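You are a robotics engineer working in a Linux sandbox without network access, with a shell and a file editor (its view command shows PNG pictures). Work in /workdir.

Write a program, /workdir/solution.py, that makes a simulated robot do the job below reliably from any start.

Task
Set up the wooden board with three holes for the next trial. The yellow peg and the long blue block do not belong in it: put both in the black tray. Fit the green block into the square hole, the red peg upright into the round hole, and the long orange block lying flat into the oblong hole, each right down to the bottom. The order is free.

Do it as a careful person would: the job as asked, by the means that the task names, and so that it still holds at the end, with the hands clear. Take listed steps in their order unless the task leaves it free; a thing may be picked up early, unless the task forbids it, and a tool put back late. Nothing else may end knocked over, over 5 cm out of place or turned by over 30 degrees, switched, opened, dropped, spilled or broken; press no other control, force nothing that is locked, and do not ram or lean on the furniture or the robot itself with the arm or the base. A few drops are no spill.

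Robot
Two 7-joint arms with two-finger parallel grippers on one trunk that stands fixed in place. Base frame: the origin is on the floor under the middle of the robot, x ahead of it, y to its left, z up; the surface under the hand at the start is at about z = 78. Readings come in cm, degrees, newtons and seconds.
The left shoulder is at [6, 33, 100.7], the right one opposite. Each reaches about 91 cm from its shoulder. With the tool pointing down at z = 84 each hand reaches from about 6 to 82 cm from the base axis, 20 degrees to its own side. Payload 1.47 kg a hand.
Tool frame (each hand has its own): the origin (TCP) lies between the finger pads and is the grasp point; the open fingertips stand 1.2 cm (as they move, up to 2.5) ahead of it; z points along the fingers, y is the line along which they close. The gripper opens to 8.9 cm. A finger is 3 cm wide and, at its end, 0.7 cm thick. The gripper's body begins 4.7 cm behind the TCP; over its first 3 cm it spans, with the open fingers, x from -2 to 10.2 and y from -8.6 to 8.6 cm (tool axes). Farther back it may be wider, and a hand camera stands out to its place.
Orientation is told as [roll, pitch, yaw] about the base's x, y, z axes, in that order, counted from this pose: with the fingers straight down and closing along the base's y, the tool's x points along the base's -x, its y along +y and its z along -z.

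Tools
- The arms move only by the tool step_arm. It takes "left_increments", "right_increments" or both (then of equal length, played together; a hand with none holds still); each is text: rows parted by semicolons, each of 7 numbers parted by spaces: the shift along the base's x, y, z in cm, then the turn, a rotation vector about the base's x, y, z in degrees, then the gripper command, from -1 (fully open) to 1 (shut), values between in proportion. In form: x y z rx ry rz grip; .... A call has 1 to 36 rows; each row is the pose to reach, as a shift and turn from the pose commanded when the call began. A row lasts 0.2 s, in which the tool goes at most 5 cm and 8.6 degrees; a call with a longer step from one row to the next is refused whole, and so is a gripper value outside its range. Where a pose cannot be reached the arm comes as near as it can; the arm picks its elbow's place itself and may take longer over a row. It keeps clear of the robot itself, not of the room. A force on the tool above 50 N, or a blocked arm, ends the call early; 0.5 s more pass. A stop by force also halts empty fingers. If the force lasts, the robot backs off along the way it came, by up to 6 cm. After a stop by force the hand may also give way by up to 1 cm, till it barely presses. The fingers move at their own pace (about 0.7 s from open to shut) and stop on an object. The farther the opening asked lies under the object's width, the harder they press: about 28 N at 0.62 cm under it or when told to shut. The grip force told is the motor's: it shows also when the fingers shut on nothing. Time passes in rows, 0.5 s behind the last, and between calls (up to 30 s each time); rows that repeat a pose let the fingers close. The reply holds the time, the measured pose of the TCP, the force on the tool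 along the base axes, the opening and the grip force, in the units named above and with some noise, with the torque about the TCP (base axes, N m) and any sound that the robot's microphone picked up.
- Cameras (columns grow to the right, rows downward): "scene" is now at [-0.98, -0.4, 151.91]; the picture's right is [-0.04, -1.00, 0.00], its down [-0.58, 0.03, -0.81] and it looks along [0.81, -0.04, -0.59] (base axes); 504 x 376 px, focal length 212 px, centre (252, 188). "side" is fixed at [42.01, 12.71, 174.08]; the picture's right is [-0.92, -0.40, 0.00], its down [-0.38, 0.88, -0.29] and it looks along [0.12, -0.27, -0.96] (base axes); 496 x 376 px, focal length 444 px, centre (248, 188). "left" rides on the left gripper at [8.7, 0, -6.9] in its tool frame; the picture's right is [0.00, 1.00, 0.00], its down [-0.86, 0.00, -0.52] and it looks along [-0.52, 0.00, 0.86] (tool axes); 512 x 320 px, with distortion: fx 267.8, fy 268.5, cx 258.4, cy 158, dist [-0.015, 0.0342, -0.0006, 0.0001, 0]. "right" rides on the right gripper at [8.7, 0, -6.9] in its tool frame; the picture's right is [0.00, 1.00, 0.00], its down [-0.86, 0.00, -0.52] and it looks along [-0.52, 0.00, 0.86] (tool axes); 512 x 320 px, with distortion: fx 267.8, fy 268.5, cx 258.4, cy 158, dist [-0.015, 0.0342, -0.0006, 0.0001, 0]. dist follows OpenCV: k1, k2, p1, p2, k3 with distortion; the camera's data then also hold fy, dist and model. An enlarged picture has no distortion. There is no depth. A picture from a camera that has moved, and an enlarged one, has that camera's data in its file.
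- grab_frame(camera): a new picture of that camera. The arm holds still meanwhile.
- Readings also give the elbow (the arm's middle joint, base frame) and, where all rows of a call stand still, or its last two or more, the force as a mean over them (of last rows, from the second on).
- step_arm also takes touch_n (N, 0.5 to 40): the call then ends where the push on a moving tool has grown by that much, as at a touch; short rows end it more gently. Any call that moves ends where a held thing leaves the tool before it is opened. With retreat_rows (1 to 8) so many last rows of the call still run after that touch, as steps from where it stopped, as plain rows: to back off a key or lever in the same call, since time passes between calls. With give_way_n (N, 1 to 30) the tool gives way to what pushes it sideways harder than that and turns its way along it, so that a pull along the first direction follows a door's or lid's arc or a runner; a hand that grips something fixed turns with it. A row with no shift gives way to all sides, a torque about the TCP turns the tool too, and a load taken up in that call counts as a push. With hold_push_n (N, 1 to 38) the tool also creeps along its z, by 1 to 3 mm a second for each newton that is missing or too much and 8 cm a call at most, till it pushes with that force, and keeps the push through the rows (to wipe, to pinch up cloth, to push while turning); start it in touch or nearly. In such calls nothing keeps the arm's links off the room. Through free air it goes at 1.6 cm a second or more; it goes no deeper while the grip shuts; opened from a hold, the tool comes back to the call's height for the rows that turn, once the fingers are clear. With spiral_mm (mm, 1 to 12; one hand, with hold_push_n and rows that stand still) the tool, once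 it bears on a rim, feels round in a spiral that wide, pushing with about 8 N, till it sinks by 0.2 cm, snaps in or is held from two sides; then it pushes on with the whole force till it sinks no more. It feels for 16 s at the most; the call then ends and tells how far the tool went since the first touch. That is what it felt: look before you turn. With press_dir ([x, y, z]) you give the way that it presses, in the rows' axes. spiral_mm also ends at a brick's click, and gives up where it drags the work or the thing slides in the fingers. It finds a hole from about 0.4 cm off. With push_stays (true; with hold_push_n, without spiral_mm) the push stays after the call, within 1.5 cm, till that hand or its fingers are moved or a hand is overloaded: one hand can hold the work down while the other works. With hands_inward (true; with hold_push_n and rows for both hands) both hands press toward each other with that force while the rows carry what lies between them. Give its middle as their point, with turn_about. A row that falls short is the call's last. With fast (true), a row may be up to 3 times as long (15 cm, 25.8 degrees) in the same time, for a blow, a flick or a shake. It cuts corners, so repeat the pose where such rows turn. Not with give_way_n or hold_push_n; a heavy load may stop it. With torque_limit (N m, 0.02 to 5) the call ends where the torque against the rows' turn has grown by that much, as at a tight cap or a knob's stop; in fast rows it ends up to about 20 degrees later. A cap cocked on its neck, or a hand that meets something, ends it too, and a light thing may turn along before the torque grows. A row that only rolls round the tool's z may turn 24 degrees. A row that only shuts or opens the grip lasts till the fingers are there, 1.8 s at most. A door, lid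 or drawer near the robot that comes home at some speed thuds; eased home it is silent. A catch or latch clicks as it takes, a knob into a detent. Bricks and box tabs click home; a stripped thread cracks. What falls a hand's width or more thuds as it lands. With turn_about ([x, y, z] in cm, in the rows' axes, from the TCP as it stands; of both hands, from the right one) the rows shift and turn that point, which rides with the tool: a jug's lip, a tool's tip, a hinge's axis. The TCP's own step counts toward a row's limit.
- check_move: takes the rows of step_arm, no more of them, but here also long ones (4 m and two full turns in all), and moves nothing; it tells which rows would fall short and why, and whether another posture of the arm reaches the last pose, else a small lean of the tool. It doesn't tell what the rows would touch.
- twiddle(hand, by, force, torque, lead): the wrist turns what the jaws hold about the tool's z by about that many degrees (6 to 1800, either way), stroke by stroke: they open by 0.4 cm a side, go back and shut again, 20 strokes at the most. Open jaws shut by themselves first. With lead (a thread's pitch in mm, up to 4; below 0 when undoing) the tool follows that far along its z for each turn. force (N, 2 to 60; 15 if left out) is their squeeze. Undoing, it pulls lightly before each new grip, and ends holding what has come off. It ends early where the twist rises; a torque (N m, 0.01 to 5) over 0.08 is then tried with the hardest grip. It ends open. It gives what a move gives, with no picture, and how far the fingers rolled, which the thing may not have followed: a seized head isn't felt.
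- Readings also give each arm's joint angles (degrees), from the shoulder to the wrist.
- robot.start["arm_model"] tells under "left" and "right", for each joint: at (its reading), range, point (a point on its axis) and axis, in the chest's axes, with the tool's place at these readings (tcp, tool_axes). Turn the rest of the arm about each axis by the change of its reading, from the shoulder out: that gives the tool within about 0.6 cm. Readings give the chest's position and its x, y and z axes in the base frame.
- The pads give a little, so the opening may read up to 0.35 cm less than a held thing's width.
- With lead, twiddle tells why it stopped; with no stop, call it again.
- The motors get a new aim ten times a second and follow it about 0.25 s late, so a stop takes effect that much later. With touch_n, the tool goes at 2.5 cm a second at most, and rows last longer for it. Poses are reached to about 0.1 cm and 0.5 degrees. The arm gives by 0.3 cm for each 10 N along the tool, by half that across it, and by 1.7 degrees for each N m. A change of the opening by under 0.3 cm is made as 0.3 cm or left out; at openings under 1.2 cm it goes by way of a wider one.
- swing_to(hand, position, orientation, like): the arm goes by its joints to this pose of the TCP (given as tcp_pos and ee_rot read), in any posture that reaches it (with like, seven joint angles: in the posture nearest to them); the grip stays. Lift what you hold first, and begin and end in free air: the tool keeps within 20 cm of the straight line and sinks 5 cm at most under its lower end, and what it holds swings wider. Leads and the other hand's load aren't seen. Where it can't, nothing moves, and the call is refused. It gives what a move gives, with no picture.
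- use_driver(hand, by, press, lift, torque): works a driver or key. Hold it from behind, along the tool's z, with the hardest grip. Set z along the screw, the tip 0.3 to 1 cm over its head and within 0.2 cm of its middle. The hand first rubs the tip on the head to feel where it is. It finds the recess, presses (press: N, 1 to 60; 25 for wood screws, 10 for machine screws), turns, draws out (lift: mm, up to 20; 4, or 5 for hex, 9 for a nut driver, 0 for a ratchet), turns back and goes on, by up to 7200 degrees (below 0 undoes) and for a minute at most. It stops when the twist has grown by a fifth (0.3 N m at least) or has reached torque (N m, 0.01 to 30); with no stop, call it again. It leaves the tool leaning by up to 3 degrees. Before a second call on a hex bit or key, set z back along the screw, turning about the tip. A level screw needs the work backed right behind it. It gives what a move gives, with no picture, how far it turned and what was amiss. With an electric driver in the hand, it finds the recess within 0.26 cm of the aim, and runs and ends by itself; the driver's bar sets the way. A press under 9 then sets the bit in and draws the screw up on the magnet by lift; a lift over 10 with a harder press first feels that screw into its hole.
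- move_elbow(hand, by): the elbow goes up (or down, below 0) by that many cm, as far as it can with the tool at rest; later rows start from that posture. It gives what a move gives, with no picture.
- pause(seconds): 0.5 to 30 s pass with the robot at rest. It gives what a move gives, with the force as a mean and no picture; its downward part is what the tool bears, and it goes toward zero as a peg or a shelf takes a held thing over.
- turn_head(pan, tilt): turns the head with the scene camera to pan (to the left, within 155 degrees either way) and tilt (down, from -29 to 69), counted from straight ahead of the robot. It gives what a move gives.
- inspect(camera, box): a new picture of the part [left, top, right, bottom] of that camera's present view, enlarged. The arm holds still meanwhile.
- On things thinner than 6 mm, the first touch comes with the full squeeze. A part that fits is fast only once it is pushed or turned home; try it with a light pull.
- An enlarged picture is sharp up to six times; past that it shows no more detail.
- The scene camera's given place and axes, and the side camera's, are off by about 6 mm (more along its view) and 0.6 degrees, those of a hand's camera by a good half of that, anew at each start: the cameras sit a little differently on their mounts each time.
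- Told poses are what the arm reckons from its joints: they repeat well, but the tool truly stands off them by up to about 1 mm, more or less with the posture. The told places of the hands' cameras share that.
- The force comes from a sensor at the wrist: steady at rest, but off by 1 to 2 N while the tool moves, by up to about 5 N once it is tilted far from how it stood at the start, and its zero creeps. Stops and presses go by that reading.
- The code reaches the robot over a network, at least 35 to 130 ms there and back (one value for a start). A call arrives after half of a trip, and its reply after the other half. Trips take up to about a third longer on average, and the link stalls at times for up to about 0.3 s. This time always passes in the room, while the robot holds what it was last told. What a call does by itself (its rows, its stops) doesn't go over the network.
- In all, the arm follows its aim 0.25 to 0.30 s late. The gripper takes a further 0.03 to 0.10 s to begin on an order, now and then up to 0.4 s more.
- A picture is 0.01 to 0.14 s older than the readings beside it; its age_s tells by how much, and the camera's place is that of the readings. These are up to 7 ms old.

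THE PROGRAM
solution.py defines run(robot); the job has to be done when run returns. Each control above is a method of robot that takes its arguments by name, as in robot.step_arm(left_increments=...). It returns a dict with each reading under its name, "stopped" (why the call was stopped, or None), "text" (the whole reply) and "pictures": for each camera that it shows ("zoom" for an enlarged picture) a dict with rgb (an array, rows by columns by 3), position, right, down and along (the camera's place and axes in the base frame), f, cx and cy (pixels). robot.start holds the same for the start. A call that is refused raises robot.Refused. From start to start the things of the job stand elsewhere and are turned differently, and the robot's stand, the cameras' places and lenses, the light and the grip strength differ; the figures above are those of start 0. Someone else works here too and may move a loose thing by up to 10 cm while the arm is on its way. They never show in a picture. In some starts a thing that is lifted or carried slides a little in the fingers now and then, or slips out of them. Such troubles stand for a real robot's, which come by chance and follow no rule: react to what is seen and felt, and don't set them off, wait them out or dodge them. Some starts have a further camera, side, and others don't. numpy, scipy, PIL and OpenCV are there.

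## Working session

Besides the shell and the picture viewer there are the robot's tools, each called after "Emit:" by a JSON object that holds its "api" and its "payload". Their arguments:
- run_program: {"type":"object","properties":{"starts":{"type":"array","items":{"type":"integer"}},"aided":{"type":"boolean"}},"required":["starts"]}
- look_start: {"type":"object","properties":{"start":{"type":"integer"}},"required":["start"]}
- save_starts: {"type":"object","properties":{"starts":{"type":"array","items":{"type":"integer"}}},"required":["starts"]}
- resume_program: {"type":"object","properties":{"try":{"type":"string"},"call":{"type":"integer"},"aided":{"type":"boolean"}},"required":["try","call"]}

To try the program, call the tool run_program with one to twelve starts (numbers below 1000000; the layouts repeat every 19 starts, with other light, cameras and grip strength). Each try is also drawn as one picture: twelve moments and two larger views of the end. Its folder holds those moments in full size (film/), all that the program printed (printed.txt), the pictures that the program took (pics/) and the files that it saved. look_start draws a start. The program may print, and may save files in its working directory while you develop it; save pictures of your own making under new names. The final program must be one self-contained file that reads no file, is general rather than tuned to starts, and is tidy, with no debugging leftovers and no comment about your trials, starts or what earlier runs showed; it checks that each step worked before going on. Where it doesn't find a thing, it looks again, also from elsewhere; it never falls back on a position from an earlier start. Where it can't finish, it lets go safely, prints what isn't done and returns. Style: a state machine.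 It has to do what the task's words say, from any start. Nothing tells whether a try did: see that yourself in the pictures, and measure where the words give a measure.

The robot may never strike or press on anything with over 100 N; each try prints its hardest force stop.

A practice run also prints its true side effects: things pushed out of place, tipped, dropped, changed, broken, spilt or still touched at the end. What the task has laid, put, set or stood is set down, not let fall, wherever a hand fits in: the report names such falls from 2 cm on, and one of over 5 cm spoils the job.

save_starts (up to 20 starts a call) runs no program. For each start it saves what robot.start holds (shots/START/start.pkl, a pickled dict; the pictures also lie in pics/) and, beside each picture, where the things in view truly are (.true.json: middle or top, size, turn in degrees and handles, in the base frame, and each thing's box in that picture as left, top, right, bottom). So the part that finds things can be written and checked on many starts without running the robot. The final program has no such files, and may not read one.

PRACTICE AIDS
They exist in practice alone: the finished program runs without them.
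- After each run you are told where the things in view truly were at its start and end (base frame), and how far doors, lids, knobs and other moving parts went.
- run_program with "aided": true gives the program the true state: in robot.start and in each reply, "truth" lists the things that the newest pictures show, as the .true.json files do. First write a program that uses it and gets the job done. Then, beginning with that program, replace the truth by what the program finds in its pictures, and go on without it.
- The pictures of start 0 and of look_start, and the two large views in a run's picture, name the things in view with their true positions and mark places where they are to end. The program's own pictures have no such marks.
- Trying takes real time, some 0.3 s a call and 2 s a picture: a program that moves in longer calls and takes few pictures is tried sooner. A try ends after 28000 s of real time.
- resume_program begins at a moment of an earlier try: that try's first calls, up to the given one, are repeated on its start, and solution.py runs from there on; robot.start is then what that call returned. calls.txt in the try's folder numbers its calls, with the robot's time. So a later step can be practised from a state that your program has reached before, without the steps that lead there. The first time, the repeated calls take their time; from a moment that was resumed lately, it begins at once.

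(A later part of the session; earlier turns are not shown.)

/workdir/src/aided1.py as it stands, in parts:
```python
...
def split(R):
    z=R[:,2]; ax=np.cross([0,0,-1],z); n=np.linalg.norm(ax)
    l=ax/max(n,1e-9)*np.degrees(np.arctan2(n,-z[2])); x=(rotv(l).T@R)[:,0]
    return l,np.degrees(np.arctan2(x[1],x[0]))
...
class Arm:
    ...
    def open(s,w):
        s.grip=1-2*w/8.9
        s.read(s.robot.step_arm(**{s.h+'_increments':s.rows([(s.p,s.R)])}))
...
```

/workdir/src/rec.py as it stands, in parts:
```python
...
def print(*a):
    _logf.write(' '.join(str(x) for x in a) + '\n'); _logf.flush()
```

Emit:
{"api": "run_program", "payload": {"starts": [1,3,7,8,10,18], "aided": true}}

```text
start 1: the program ran to its end; ended at 178 s after 135 calls; force stops 0; side effects: none; picture: runs/004_start1/film.png
truly, at the start (base frame, cm): round peg middle [50.0, 13.3, 81.8], turned 180.0 degrees; tray top [67.5, 17.6, 78.4], turned 20.0 degrees; long blue block middle [50.0, 1.2, 81.8], turned 180.0 degrees; green block middle [65.4, -37.4, 79.5], turned 42.0 degrees; square hole top [50.0, 13.3, 78.8], turned 180.0 degrees; round peg middle [69.9, 30.1, 81.0], turned -108.0 degrees; round hole top [50.0, 8.0, 78.8], turned 180.0 degrees; long orange block middle [56.5, -12.6, 79.5], turned 35.0 degrees; oblong hole top [50.0, 1.2, 78.8], turned 180.0 degrees; fitting board middle [50.0, 6.5, 79.3], turned 180.0 degrees; block scale tare button middle [49.9, 46.5, 79.9], slid to -0.0 (shut 0.0, open 0.2); sorting tray middle [67.5, 17.6, 79.6], turned 20.0 degrees; long red block middle [60.2, -23.9, 79.5], turned 180.0 degrees; long red block middle [60.2, -33.9, 79.5], turned -179.0 degrees
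truly, at the end (base frame, cm): round peg middle [70.7, 18.7, 81.4], turned -104.0 degrees; tray top [67.5, 17.6, 78.4], turned 20.0 degrees; long blue block middle [64.3, 16.4, 81.4], turned -70.0 degrees; green block middle [50.0, 13.2, 80.3], turned -180.0 degrees; square hole top [50.0, 13.3, 78.8], turned 180.0 degrees; round peg middle [50.0, 7.9, 81.8], turned -130.0 degrees; round hole top [50.0, 8.0, 78.8], turned 180.0 degrees; long orange block middle [50.1, 1.2, 80.3], turned 180.0 degrees; oblong hole top [50.0, 1.2, 78.8], turned 180.0 degrees; scale power button middle [49.9, 57.5, 80.1], slid to -0.0 (shut 0.0, open 0.2); block scale tare button middle [49.9, 46.5, 79.9], slid to -0.0 (shut 0.0, open 0.2); block scale middle [58.5, 52.0, 78.9], turned -90.0 degrees; long red block middle [60.2, -33.9, 79.5], turned -179.0 degrees
truly, parts that move: block scale tare button slides from 0 (shut) to 2 (open) mm: -0 at the start, -0 to -0 on the way, -0 at the end; scale power button slides from 0 (shut) to 2 (open) mm: -0 at the start, -0 to -0 on the way, -0 at the end; timer reset button slides from 0 (shut) to 3 (open) mm: -0 at the start, -0 to -0 on the way, -0 at the end; timer stop button slides from 0 (shut) to 3 (open) mm: -0 at the start, -0 to -0 on the way, -0 at the end; timer start button slides from 0 (shut) to 3 (open) mm: -0 at the start, -0 to -0 on the way, -0 at the end; block box lid turns from 0 (shut) to 104 (open) degrees: -0 at the start, -0 to -0 on the way, -0 at the end

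start 3: the program ran to its end; ended at 176 s after 135 calls; force stops 0; side effects: none; picture: runs/004_start3/film.png
truly, at the start (base frame, cm): round peg middle [54.6, 16.8, 81.8], turned 180.0 degrees; tray top [70.8, 18.2, 78.4], turned 105.0 degrees; long blue block middle [54.6, 4.7, 81.8], turned 180.0 degrees; green block middle [68.5, -37.8, 79.5], turned 74.0 degrees; square hole top [54.6, 16.8, 78.8], turned 180.0 degrees; round peg middle [67.1, 32.2, 81.0], turned 2.0 degrees; round hole top [54.6, 11.5, 78.8], turned 180.0 degrees; long orange block middle [58.7, -7.3, 79.5], turned -18.0 degrees; oblong hole top [54.6, 4.7, 78.8], turned 180.0 degrees; fitting board middle [54.6, 10.0, 79.3], turned 180.0 degrees; sorting tray middle [70.8, 18.2, 79.6], turned 105.0 degrees; long red block middle [64.8, -20.4, 79.5], turned 180.0 degrees; block scale tare button middle [64.9, 46.5, 79.9], slid to -0.0 (shut 0.0, open 0.2); long red block middle [64.8, -30.4, 79.5], turned -179.0 degrees
truly, at the end (base frame, cm): round peg middle [69.9, 21.5, 81.4], turned -105.0 degrees; tray top [70.8, 18.2, 78.4], turned 105.0 degrees; long blue block middle [71.7, 14.9, 81.4], turned -75.0 degrees; green block middle [54.7, 16.8, 80.3], turned -180.0 degrees; square hole top [54.6, 16.8, 78.8], turned -180.0 degrees; round peg middle [54.5, 11.4, 81.8], turned -14.0 degrees; round hole top [54.6, 11.5, 78.8], turned -180.0 degrees; long orange block middle [54.6, 4.7, 80.3], turned 0.0 degrees; oblong hole top [54.6, 4.7, 78.8], turned -180.0 degrees; scale power button middle [64.9, 57.5, 80.1], slid to -0.0 (shut 0.0, open 0.2); block scale tare button middle [64.9, 46.5, 79.9], slid to -0.0 (shut 0.0, open 0.2)
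truly, parts that move: block scale tare button slides from 0 (shut) to 2 (open) mm: -0 at the start, -0 to -0 on the way, -0 at the end; scale power button slides from 0 (shut) to 2 (open) mm: -0 at the start, -0 to -0 on the way, -0 at the end; block box lid turns from 0 (shut) to 104 (open) degrees: -0 at the start, -0 to -0 on the way, -0 at the end

start 7: the program ran to its end; ended at 168 s after 133 calls; force stops 0; side effects: none; picture: runs/004_start7/film.png
truly, at the start (base frame, cm): round peg middle [53.6, 11.8, 81.8], turned 180.0 degrees; tray top [68.2, -4.6, 78.4], turned -105.0 degrees; long blue block middle [53.6, -0.3, 81.8], turned 180.0 degrees; green block middle [69.1, -27.1, 79.5], turned -6.0 degrees; square hole top [53.6, 11.8, 78.8], turned 180.0 degrees; round peg middle [73.1, 17.4, 81.0], turned -128.0 degrees; round hole top [53.6, 6.5, 78.8], turned 180.0 degrees; long orange block middle [55.2, -23.1, 79.5], turned 164.0 degrees; oblong hole top [53.6, -0.3, 78.8], turned 180.0 degrees; fitting board middle [53.6, 5.0, 79.3], turned 180.0 degrees; long red block middle [63.8, -25.4, 79.5], turned 180.0 degrees; long red block middle [63.8, -35.4, 79.5], turned -179.0 degrees; sorting tray middle [68.2, -4.6, 79.6], turned -105.0 degrees; block scale tare button middle [49.9, 41.5, 79.9], slid to -0.0 (shut 0.0, open 0.2); purple block middle [73.8, -24.9, 79.5], turned 178.0 degrees; block scale middle [58.5, 47.0, 78.9], turned -90.0 degrees
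truly, at the end (base frame, cm): round peg middle [67.3, -7.9, 81.4], turned 105.0 degrees; tray top [68.2, -4.6, 78.4], turned -105.0 degrees; long blue block middle [69.1, -1.4, 81.4], turned 75.0 degrees; green block middle [53.6, 11.8, 80.3], turned 1.0 degrees; square hole top [53.6, 11.8, 78.8], turned 180.0 degrees; round peg middle [53.7, 6.6, 81.8], turned -153.0 degrees; round hole top [53.6, 6.5, 78.8], turned 180.0 degrees; long orange block middle [53.7, -0.3, 80.3], turned -180.0 degrees; oblong hole top [53.6, -0.3, 78.8], turned 180.0 degrees; scale power button middle [49.9, 52.5, 80.1], slid to -0.0 (shut 0.0, open 0.2); block scale tare button middle [49.9, 41.5, 79.9], slid to -0.0 (shut 0.0, open 0.2); block scale middle [58.5, 47.0, 78.9], turned -90.0 degrees
truly, parts that move: block scale tare button slides from 0 (shut) to 2 (open) mm: -0 at the start, -0 to -0 on the way, -0 at the end; scale power button slides from 0 (shut) to 2 (open) mm: -0 at the start, -0 to -0 on the way, -0 at the end; block box lid turns from 0 (shut) to 104 (open) degrees: -0 at the start, -0 to -0 on the way, -0 at the end; timer reset button slides from 0 (shut) to 3 (open) mm: -0 at the start, -0 to -0 on the way, -0 at the end; timer stop button slides from 0 (shut) to 3 (open) mm: -0 at the start, -0 to -0 on the way, -0 at the end; timer start button slides from 0 (shut) to 3 (open) mm: -0 at the start, -0 to -0 on the way, -0 at the end

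start 8: the program ran to its end; ended at 180 s after 135 calls; force stops 0; side effects: none; picture: runs/004_start8/film.png
truly, at the start (base frame, cm): round peg middle [40.0, 16.8, 81.8], turned 180.0 degrees; tray top [62.4, 3.9, 78.4], turned 95.0 degrees; long blue block middle [40.0, 4.7, 81.8], turned 180.0 degrees; green block middle [63.8, -25.8, 79.5], turned -123.0 degrees; square hole top [40.0, 16.8, 78.8], turned 180.0 degrees; round peg middle [67.9, 32.5, 81.0], turned 57.0 degrees; round hole top [40.0, 11.5, 78.8], turned 180.0 degrees; long orange block middle [43.3, -7.5, 79.5], turned 103.0 degrees; oblong hole top [40.0, 4.7, 78.8], turned 180.0 degrees; long red block middle [50.2, -20.4, 79.5], turned 180.0 degrees; fitting board middle [40.0, 10.0, 79.3], turned 180.0 degrees; long red block middle [50.2, -30.4, 79.5], turned -179.0 degrees; purple block middle [60.2, -19.9, 79.5], turned 178.0 degrees; sorting tray middle [62.4, 3.9, 79.6], turned 95.0 degrees; block scale tare button middle [54.9, 46.5, 79.9], slid to -0.0 (shut 0.0, open 0.2); purple block middle [70.0, -19.6, 79.5], turned 179.0 degrees
truly, at the end (base frame, cm): round peg middle [62.1, 7.2, 81.4], turned -115.0 degrees; tray top [62.4, 3.9, 78.4], turned 95.0 degrees; long blue block middle [62.7, 0.5, 81.4], turned -85.0 degrees; green block middle [40.1, 16.8, 80.3], turned 1.0 degrees; square hole top [40.1, 16.9, 78.8], turned 180.0 degrees; round peg middle [40.2, 11.6, 81.8], turned 31.0 degrees; round hole top [40.1, 11.6, 78.8], turned 180.0 degrees; long orange block middle [40.0, 4.7, 80.3], turned 180.0 degrees; oblong hole top [40.1, 4.8, 78.8], turned 180.0 degrees; scale power button middle [54.9, 57.5, 80.1], slid to -0.0 (shut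 0.0, open 0.2); block scale tare button middle [54.9, 46.5, 79.9], slid to -0.0 (shut 0.0, open 0.2); block scale middle [63.5, 52.0, 78.9], turned -90.0 degrees; orange block middle [60.0, -39.6, 79.5], turned -179.0 degrees; long red block middle [50.2, -30.4, 79.5], turned -179.0 degrees
truly, parts that move: block scale tare button slides from 0 (shut) to 2 (open) mm: -0 at the start, -0 to -0 on the way, -0 at the end; scale power button slides from 0 (shut) to 2 (open) mm: -0 at the start, -0 to -0 on the way, -0 at the end; block box lid turns from 0 (shut) to 104 (open) degrees: -0 at the start, -0 to -0 on the way, -0 at the end; timer start button slides from 0 (shut) to 3 (open) mm: -0 at the start, -0 to -0 on the way, -0 at the end

start 10: the program ran to its end; ended at 179 s after 136 calls; force stops 0; side effects: blue block was dropped, not set down; long blue block was let fall 6 cm into its place; picture: runs/004_start10/film.png
truly, at the start (base frame, cm): round peg middle [55.0, -4.3, 81.8], turned 180.0 degrees; tray top [74.9, -3.7, 78.4], turned 146.0 degrees; long blue block middle [55.0, -16.4, 81.8], turned 180.0 degrees; green block middle [77.6, -48.4, 79.5], turned 26.0 degrees; square hole top [55.0, -4.3, 78.8], turned 180.0 degrees; round peg middle [72.2, 16.0, 81.0], turned 25.0 degrees; round hole top [55.0, -9.6, 78.8], turned 180.0 degrees; long orange block middle [58.4, -25.6, 79.5], turned -136.0 degrees; oblong hole top [55.0, -16.4, 78.8], turned 180.0 degrees; fitting board middle [55.0, -11.1, 79.3], turned 180.0 degrees; sorting tray middle [74.9, -3.7, 79.6], turned 146.0 degrees; long red block middle [65.2, -41.5, 79.5], turned 180.0 degrees; block scale tare button middle [54.9, 36.5, 79.9], slid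 to -0.0 (shut 0.0, open 0.2); long red block middle [65.2, -51.5, 79.5], turned -179.0 degrees; purple block middle [75.2, -41.0, 79.5], turned 178.0 degrees
truly, at the end (base frame, cm): round peg middle [55.0, -4.1, 81.8], turned 172.0 degrees; tray top [75.0, -3.8, 78.4], turned 146.0 degrees; long blue block middle [78.0, -4.1, 79.9], turned 42.0 degrees; green block middle [54.7, -4.3, 86.3], turned -22.0 degrees; square hole top [55.0, -4.3, 78.8], turned 180.0 degrees; round peg middle [55.0, -9.6, 81.8], turned 0.0 degrees; round hole top [55.0, -9.6, 78.8], turned 180.0 degrees; long orange block middle [55.1, -16.3, 80.3], turned 0.0 degrees; oblong hole top [55.0, -16.4, 78.8], turned 180.0 degrees; scale power button middle [54.9, 47.5, 80.1], slid to -0.0 (shut 0.0, open 0.2); long red block middle [65.2, -51.5, 79.5], turned -179.0 degrees; block scale tare button middle [54.9, 36.5, 79.9], slid to -0.0 (shut 0.0, open 0.2); block scale middle [63.5, 42.0, 78.9], turned -90.0 degrees; long red block middle [65.2, -41.5, 79.5], turned 180.0 degrees
truly, parts that move: block scale tare button slides from 0 (shut) to 2 (open) mm: -0 at the start, -0 to -0 on the way, -0 at the end; scale power button slides from 0 (shut) to 2 (open) mm: -0 at the start, -0 to -0 on the way, -0 at the end; timer reset button slides from 0 (shut) to 3 (open) mm: -0 at the start, -0 to -0 on the way, -0 at the end; timer stop button slides from 0 (shut) to 3 (open) mm: -0 at the start, -0 to -0 on the way, -0 at the end; timer start button slides from 0 (shut) to 3 (open) mm: -0 at the start, -0 to -0 on the way, -0 at the end; block box lid turns from 0 (shut) to 104 (open) degrees: -0 at the start, -0 to -0 on the way, -0 at the end; turntable platter turns from 0 (shut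) to 360 (open) degrees: 0 at the start, 0 to 0 on the way, 0 at the end

start 18: the program ran to its end; ended at 183 s after 135 calls; force stops 0; side effects: none; picture: runs/004_start18/film.png
truly, at the start (base frame, cm): round peg middle [60.0, 15.3, 81.8], turned 180.0 degrees; tray top [73.9, 12.0, 78.4], turned -91.0 degrees; long blue block middle [60.0, 3.2, 81.8], turned 180.0 degrees; green block middle [86.6, -29.3, 79.5], turned 107.0 degrees; square hole top [60.0, 15.3, 78.8], turned 180.0 degrees; round peg middle [80.9, 30.8, 81.0], turned 108.0 degrees; round hole top [60.0, 10.0, 78.8], turned 180.0 degrees; long orange block middle [68.2, -7.3, 79.5], turned -32.0 degrees; oblong hole top [60.0, 3.2, 78.8], turned 180.0 degrees; block scale tare button middle [59.9, 41.5, 79.9], slid to -0.0 (shut 0.0, open 0.2); block scale middle [68.5, 47.0, 78.9], turned -90.0 degrees; scale power button middle [59.9, 52.5, 80.1], slid to -0.0 (shut 0.0, open 0.2); fitting board middle [60.0, 8.5, 79.3], turned 180.0 degrees; sorting tray middle [73.9, 12.0, 79.6], turned -91.0 degrees; block box lid middle [89.8, 45.0, 85.2], turned to -0.0 degrees (shut 0.0, open 104.0); block box middle [90.0, 45.0, 81.4], turned 180.0 degrees
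truly, at the end (base frame, cm): round peg middle [74.1, 8.4, 81.4], turned -107.0 degrees; tray top [73.9, 12.0, 78.4], turned -91.0 degrees; long blue block middle [74.1, 15.4, 81.4], turned -91.0 degrees; green block middle [60.0, 15.2, 80.3], turned 89.0 degrees; square hole top [60.1, 15.3, 78.8], turned 180.0 degrees; round peg middle [60.1, 10.0, 81.8], turned 94.0 degrees; round hole top [60.1, 10.0, 78.8], turned 180.0 degrees; long orange block middle [59.9, 3.3, 80.3], turned -1.0 degrees; oblong hole top [60.1, 3.2, 78.8], turned 180.0 degrees; scale power button middle [59.9, 52.5, 80.1], slid to -0.0 (shut 0.0, open 0.2); block scale tare button middle [59.9, 41.5, 79.9], slid to -0.0 (shut 0.0, open 0.2); block scale middle [68.5, 47.0, 78.9], turned -90.0 degrees
truly, parts that move: block scale tare button slides from 0 (shut) to 2 (open) mm: -0 at the start, -0 to -0 on the way, -0 at the end; scale power button slides from 0 (shut) to 2 (open) mm: -0 at the start, -0 to -0 on the way, -0 at the end; block box lid turns from 0 (shut) to 104 (open) degrees: -0 at the start, -0 to -0 on the way, -0 at the end; timer reset button slides from 0 (shut) to 3 (open) mm: -0 at the start, -0 to -0 on the way, -0 at the end; timer stop button slides from 0 (shut) to 3 (open) mm: -0 at the start, -0 to -0 on the way, -0 at the end; timer start button slides from 0 (shut) to 3 (open) mm: -0 at the start, -0 to -0 on the way, -0 at the end
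```

```bash
cd /workdir; ls runs
```

```text
002_start0
003_start0
004_start1
004_start10
004_start18
004_start3
004_start7
004_start8
```

```bash
cd /workdir; cut -c1-200 runs/004_start10/log.txt | grep -v '^   \[' | head -50; echo; grep -h -E '!|refus|LOST' runs/004_start{1,3,7,8,18}/log.txt | cut -c1-200; cat > inhand.py <<'E'
import pickle,sys,numpy as np
from scipy.spatial.transform import Rotation as Rot
np.set_printoptions(precision=2,suppress=True)
for run in sys.argv[1:]:
    L=pickle.load(open(run+'/rec.pkl','rb')); print(run)
    line={}
    for e in L:
        t=e['tag'].split()
        if t[0] in('held','over','hover'):
            h=e['args']['camera']; st=e['state']; p=np.array(st[h+'_tcp_pos']); R=Rot.from_euler('xyz',st[h+'_ee_rot'],degrees=True).as_matrix()@np.diag([-1.,1,-1])
            T=[u for u in e['reply']['truth'] if 'centre' in u and 'tilt' in u]
            u=min(T,key=lambda u:np.linalg.norm(np.array(u['centre'])-p-3*R[:,2]))
            line.setdefault(t[1],[]).append(f"{R.T@(np.array(u['centre'])-p)} t{u['tilt']} w{st[h+'_grip_width']} f{st[h+'_grasp_force']:.0f}")
    for k,v in line.items(): print('  ',k,' | '.join(v))
E
python3 inhand.py runs/004*
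```

```text
yellow right 11.6
   tilt 0 [28.4, 20.9, 2.3, 96.4, -1.0, 63.0, -59.3]
   w 3.01 24.1 [0.3, -0.5, 0.3]
   ! right [55.  -4.3 91.9] err 0.09 0.0 [27.7, 21.2, 3.2, 97.3, -1.3, 61.8, -58.9] stopped in row 5 (right hand): the held thing left the tool;
   moved tray [74.9 -3.7 79.6] [112.   -2.   79.6] -178.0 0
   ! right [107.3  -2.5  86.7] err 34.65 22.7 [26.2, 68.1, -6.6, 21.5, 6.2, 83.8, -2.2] None
   moved tray [112.   -2.   79.6] [74.9 -3.7 79.6] 146.0 0
   moved tray [74.9 -3.7 79.6] [112.   -2.   79.6] -178.0 0
   w 0.0 [26.2, 68.1, -6.6, 21.5, 6.2, 83.8, -2.2]
LOST
   ! right [72.9 -2.  99.1] err 7.29 0.1 [26.1, 67.1, -6.5, 22.3, 6.3, 84.0, -2.2] None
   moved tray [112.   -2.   79.6] [74.9 -3.7 79.6] 146.0 0
   moved tray [74.9 -3.7 79.6] [112.   -2.   79.6] -178.0 0
   moved tray [112.   -2.   79.6] [74.9 -3.7 79.6] 146.0 0
blue right 53.6
   tilt 0 [17.5, 11.5, 1.6, 109.5, -0.8, 59.4, -70.3]
   w 3.01 23.8 [0.4, 0.0, 0.4]
   moved blue [ 55.  -16.4  81.8] [ 55.  -16.4  89. ] 179.0 0
   moved blue [ 55.  -16.4  89. ] [77.6 -5.6 88.4] 145.0 14
   moved tray [74.9 -3.7 79.6] [112.   -2.   79.6] -178.0 0
   ! right [114.   -2.2  86.7] err 36.23 53.4 [21.0, 69.8, -1.8, 21.1, 1.6, 74.6, -33.4] None
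   moved blue [77.6 -5.6 88.4] [78.9 -5.5 88.3] 143.0 14
   moved tray [112.   -2.   79.6] [74.9 -3.7 79.6] 146.0 0
   moved tray [74.9 -3.7 79.6] [112.   -2.   79.6] -178.0 0
   w 3.01 [21.0, 69.8, -1.8, 21.1, 1.6, 74.6, -33.4]
   end [-35.82  -3.56   7.  ] [0.1, -0.2, -0.5]
   moved blue [78.9 -5.5 88.3] [78.  -4.1 79.9] 42.0 90
   moved tray [112.   -2.   79.6] [75.  -3.8 79.6] 146.0 0
   moved tray [75.  -3.8 79.6] [112.   -2.   79.6] -178.0 0
orange right 79.9
   moved tray [112.   -2.   79.6] [75.  -3.8 79.6] 146.0 0
   tilt 0 [20.9, 15.8, -14.1, 108.8, 4.9, 56.3, 50.5]
   w 3.01 23.4 [0.5, -0.2, 0.0]
   moved orange [ 58.4 -25.6  79.5] [ 58.3 -25.6  87.5] -136.0 0
   moved orange [ 58.3 -25.6  87.5] [ 55.1 -16.4  86.9] 0.0 0
   moved orange [ 55.1 -16.4  86.9] [ 55.  -16.4  82.7] 0.0 0
   w 3.01 [13.2, 16.8, 5.6, 114.7, -1.5, 48.7, -70.6]
   end [0.02 0.03 0.44] [0.4, -0.4, 1.0]
   moved orange [ 55.  -16.4  82.7] [ 55.1 -16.3  80.3] 0.0 0
green right 104.8
   tilt 12 [-12.2, 48.3, -5.7, 59.9, 13.5, 63.7, -47.0]
   w 3.01 23.7 [0.8, -0.8, -0.2]
   moved green [ 77.6 -48.4  79.5] [ 77.5 -48.4  87.5] 26.0 0
   moved green [ 77.5 -48.4  87.5] [55.  -4.3 86.9] 0.0 1
   ! right [54.6 -4.3 85.7] err 1.58 1.2 [39.1, 18.0, -7.1, 114.0, -7.8, 37.2, 38.8] None
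   moved green [55.  -4.3 86.9] [55.3 -4.1 86.3] -1.0 0
   w 3.01 [39.1, 18.0, -7.1, 114.0, -7.8, 37.2, 38.8]
   end [0.41 0.19 4.35] [-0.1, -1.1, 2.1]
red left 134.2
   tilt 0 [22.7, 49.8, -17.0, 53.1, 13.3, 78.6, -5.6]

   ! right [54.6 16.8 89.8] err 0.21 0.1 [36.9, 55.7, 20.3, 46.7, -17.0, 80.0, -38.2] None
   ! left [78.7 30.9 91.9] err 0.22 0.2 [1.6, 46.9, 0.0, 59.7, 0.0, 61.3, -0.4] None
runs/004_start1
   yellow [ 0.04 -0.02  2.83] t0 w3.0 f28 | [-0.01  0.02  2.83] t0 w3.0 f28 | [-0.01  0.05  2.75] t0 w3.0 f28
   blue [-0.01 -0.01  2.95] t0 w3.0 f28 | [-0.09  0.04  3.41] t0 w3.0 f28 | [-0.03  0.03  3.29] t0 w3.0 f28
   orange [ 0.01 -0.01  2.52] t0 w3.0 f28 | [0.02 0.05 2.88] t0 w3.0 f28 | [-0.01 -0.03  2.92] t0 w3.0 f27
   green [-0.04  0.04  2.47] t0 w3.0 f28 | [-0.09 -0.01  2.47] t0 w3.0 f27 | [-0.09 -0.02  2.52] t0 w3.0 f27
   red [0.02 0.05 2.97] t0 w3.0 f28 | [0.01 0.02 2.96] t0 w3.0 f28 | [0.07 0.03 2.91] t1 w3.0 f28
runs/004_start10
   yellow [-0.   -0.01 10.1 ] t0 w0.0 f19 | [ 0.84  3.07 11.79] t0 w0.0 f19 | [-0.38  2.42 11.73] t0 w0.0 f20
   blue [ 0.03 -0.02  2.86] t0 w3.01 f25 | [-0.   -0.02  2.89] t14 w3.01 f24 | [-0.   -0.03  2.87] t14 w3.01 f24
   orange [-0.03  0.01  2.5 ] t0 w3.01 f24 | [0.01 0.03 3.  ] t0 w3.01 f24 | [ 0.02 -0.05  2.96] t0 w3.01 f24
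   green [-0.16 -0.07  2.63] t0 w3.01 f23 | [-0.27  0.01  2.99] t1 w3.01 f24 | [0.1  0.   1.01] t0 w3.01 f24
   red [0.03 0.06 2.88] t0 w3.01 f24 | [0.01 0.02 2.86] t0 w3.01 f24 | [0.07 0.06 2.8 ] t0 w3.01 f24
runs/004_start18
   yellow [0.09 0.02 2.91] t0 w2.99 f28 | [ 0.08 -0.08  2.95] t4 w2.99 f28 | [ 0.01 -0.03  2.98] t4 w2.99 f28
   blue [ 0.06 -0.01  2.78] t0 w2.99 f28 | [ 0.09 -0.02  2.87] t0 w2.99 f27 | [ 0.11 -0.03  2.97] t0 w2.99 f28
   orange [-0.06  0.04  2.41] t0 w2.99 f28 | [-0.01  0.01  2.33] t0 w2.99 f28 | [ 0.   -0.04  2.35] t0 w2.99 f28
   green [-0.11 -0.07  2.82] t0 w2.99 f28 | [-0.07 -0.06  2.79] t1 w2.99 f28 | [-0.18  0.03  2.82] t0 w2.99 f29
   red [-0.13  0.02  2.93] t0 w2.97 f28 | [-0.13 -0.07  3.05] t0 w2.97 f28 | [-0.09  0.01  3.13] t0 w2.97 f28
runs/004_start3
   yellow [0.02 0.04 2.89] t0 w2.99 f23 | [ 0.08 -0.01  2.89] t0 w2.99 f22 | [ 0.01 -0.05  2.85] t0 w2.99 f22
   blue [0.   0.05 2.93] t0 w2.99 f22 | [0.01 0.03 2.93] t0 w2.99 f22 | [0.07 0.04 2.82] t0 w2.99 f22
   orange [-0.05  0.02  2.45] t0 w2.99 f22 | [-0.02  0.09  2.48] t0 w2.99 f22 | [-0.03  0.07  2.41] t0 w2.99 f22
   green [-0.    0.11  2.47] t0 w2.99 f22 | [0.01 0.04 2.49] t0 w2.99 f22 | [-0.04  0.13  2.44] t0 w2.99 f22
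   red [0.13 0.02 2.91] t0 w2.99 f22 | [0.06 0.05 2.9 ] t0 w2.99 f22 | [0.03 0.05 2.89] t0 w2.99 f22
runs/004_start7
   yellow [-0.04  0.07  2.83] t0 w2.99 f28 | [-0.05  0.06  2.93] t0 w2.99 f28 | [0.04 0.   2.83] t0 w2.99 f28
   blue [-0.01  0.02  2.78] t0 w2.99 f28 | [-0.01 -0.03  2.84] t2 w2.99 f28 | [0.03 0.03 2.85] t2 w2.99 f28
   orange [-0.03  0.05  2.41] t0 w2.99 f28 | [-0.04  0.05  2.77] t0 w2.99 f28 | [-0.08  0.06  2.79] t1 w2.99 f28
   green [ 0.03 -0.04  2.47] t1 w2.99 f28 | [0.07 0.03 2.46] t0 w2.99 f28 | [0.03 0.03 2.45] t0 w2.99 f28
   red [-0.02 -0.08  2.97] t0 w2.96 f28 | [-0.09 -0.15  2.99] t0 w2.96 f28 | [-0.02 -0.17  2.92] t1 w2.96 f28
runs/004_start8
   yellow [ 0.09 -0.04  2.86] t0 w2.99 f27 | [ 0.07 -0.06  2.89] t0 w2.99 f27 | [0.07 0.01 2.87] t0 w2.99 f27
   blue [ 0.05 -0.06  2.93] t0 w2.99 f27 | [ 0.06 -0.01  2.94] t0 w2.99 f27 | [-0.04 -0.05  2.95] t0 w2.99 f27
   orange [-0.03  0.03  2.47] t0 w2.99 f26 | [-0.04 -0.06  2.5 ] t0 w2.99 f26 | [ 0.04 -0.08  2.51] t0 w2.99 f26
   green [0.09 0.   2.51] t0 w2.99 f27 | [-0.04 -0.02  2.57] t0 w2.99 f27 | [ 0.05 -0.05  2.47] t0 w2.99 f27
   red [-0.04 -0.05  2.87] t0 w2.96 f27 | [-0.03  0.    2.93] t0 w2.96 f27 | [ 0.   -0.02  3.01] t0 w2.96 f27
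```

```bash
cd /workdir; python3 - <<'E'
import pickle,cv2,numpy as np
def g(run,tag,k=0):
    L=pickle.load(open(f'runs/{run}/rec.pkl','rb'))
    return [e for e in L if e['tag']==tag][k]['reply']['pictures']['zoom']['rgb'][...,::-1]
ims=[g('004_start8','pre yellow'),g('004_start3','calib',1),g('004_start8','calib',2),g('004_start1','check blue'),g('004_start18','hover green'),g('004_start7','hover red'),g('004_start3','hover orange'),g('004_start18','pre red'),g('004_start7','check red')]
cv2.imwrite('m.png',np.vstack([np.hstack(ims[i*3:i*3+3]) for i in range(3)]))
E
cat > col.py <<'E'
import pickle,glob,cv2,numpy as np,json,colorsys
from collections import defaultdict
S=defaultdict(list)
def samp(p,X):
    d=np.array(X)-p['position']; z=d@p['along']; u=p['f']*(d@p['right'])/z+p['cx']; v=p['f']*(d@p['down'])/z+p['cy']
    H,W=p['rgb'].shape[:2]
    if z>0 and 3<u<W-3 and 3<v<H-3: return np.median(p['rgb'][int(v)-1:int(v)+2,int(u)-1:int(u)+2].reshape(-1,3),0)
def add(p,T,cam):
    for t in T:
        n=t['name']
        if 'centre' not in t or 'size' not in t: continue
        c=np.array(t['centre'])
        if n=='round peg': n='peg'
        if n=='fitting board': c=c+[2.4,0,1.3]
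        elif 'block' not in n and n not in('peg','sorting tray'): continue
        elif n!='sorting tray': c=c+[0,0,t['size'][2]/2-.8]
        k=samp(p,c)
        if k is None: continue
        h,s,v=colorsys.rgb_to_hsv(*k/255); h=(h*360+60)%360-60
        if v<.2 and n not in('long blue block','sorting tray'): continue
        if n=='peg': n='yellow' if h>25 else 'red peg'
        S[n].append((h,s,v))
for f in glob.glob('runs/00[34]*/rec.pkl'):
    for e in pickle.load(open(f,'rb')):
        if e['tag'].split()[0] in('find','pre','calib','tray','held'): add(e['reply']['pictures']['zoom'],e['reply']['truth'],'')
for s in range(19):
    d=pickle.load(open(f'shots/{s}/start.pkl','rb'))
    for c in('left','right','side'): add(d['pictures'][c],json.load(open(f'shots/{s}/pics/000_{c}.true.json'))['things'],c)
    for n,X in(('wood',None),('mat',None)):
        for c in('left','right','scene'):
            hsv=cv2.cvtColor(d['pictures'][c]['rgb'].astype(np.float32)/255,cv2.COLOR_RGB2HSV).reshape(-1,3)
            m=(abs(hsv[:,0]-(42 if n=='wood' else 208))<15)&(hsv[:,1]>.35)&(hsv[:,2]>.35)
            if m.sum()>2000: S[n].append(np.median(hsv[m],0))
np.set_printoptions(precision=2,suppress=True,linewidth=200)
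for n,v in S.items():
    v=np.array(v); q=np.percentile(v,[2,10,50,90,98],axis=0); print(f'{n:18s}',len(v),'H',q[:,0].round(),'S',q[:,1],'V',q[:,2])
E
python3 col.py
```

```text
yellow             131 H [ 40.  41.  43.  46. 110.] S [0.69 0.79 0.93 0.98 0.99] V [0.39 0.71 0.84 0.99 1.  ]
long blue block    140 H [186. 237. 241. 248. 252.] S [0.32 0.39 0.74 0.86 0.91] V [0.14 0.24 0.31 0.38 0.44]
fitting board      164 H [ 32.  33.  35.  38. 188.] S [0.39 0.44 0.51 0.56 0.88] V [0.25 0.68 0.8  0.93 0.98]
sorting tray       106 H [-20.   0.  45. 238. 259.] S [0.02 0.04 0.12 0.7  1.  ] V [0.05 0.09 0.21 0.36 0.53]
red peg            85 H [-11.  -4.   3.   4.   5.] S [0.7  0.83 0.92 0.97 1.  ] V [0.36 0.39 0.62 0.77 0.82]
long orange block  129 H [10. 12. 15. 17. 18.] S [0.6  0.74 0.85 0.94 0.96] V [0.43 0.79 0.93 1.   1.  ]
block scale        21 H [-31.   0.  30.  83. 252.] S [0.   0.01 0.05 0.19 0.21] V [0.37 0.4  0.84 1.   1.  ]
long red block     121 H [-2.  0.  2.  4. 52.] S [0.55 0.65 0.84 0.96 0.97] V [0.45 0.67 0.8  0.91 0.95]
green block        68 H [106. 117. 122. 128. 146.] S [0.42 0.57 0.81 0.94 0.98] V [0.23 0.35 0.51 0.62 0.7 ]
purple block       66 H [-46. -43. -36. -27. 217.] S [0.26 0.42 0.67 0.83 0.92] V [0.27 0.56 0.69 0.86 0.9 ]
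orange block       12 H [10. 10. 12. 15. 15.] S [0.61 0.66 0.79 0.86 0.87] V [0.92 0.93 0.99 1.   1.  ]
wood               57 H [38. 39. 41. 44. 45.] S [0.53 0.55 0.6  0.66 0.69] V [0.63 0.67 0.77 0.88 0.96]
mat                57 H [207. 208. 209. 211. 212.] S [0.48 0.52 0.57 0.61 0.63] V [0.63 0.66 0.81 0.92 0.95]
block box          2 H [31. 32. 33. 33. 34.] S [0.35 0.36 0.43 0.5  0.52] V [0.67 0.67 0.69 0.71 0.71]
```

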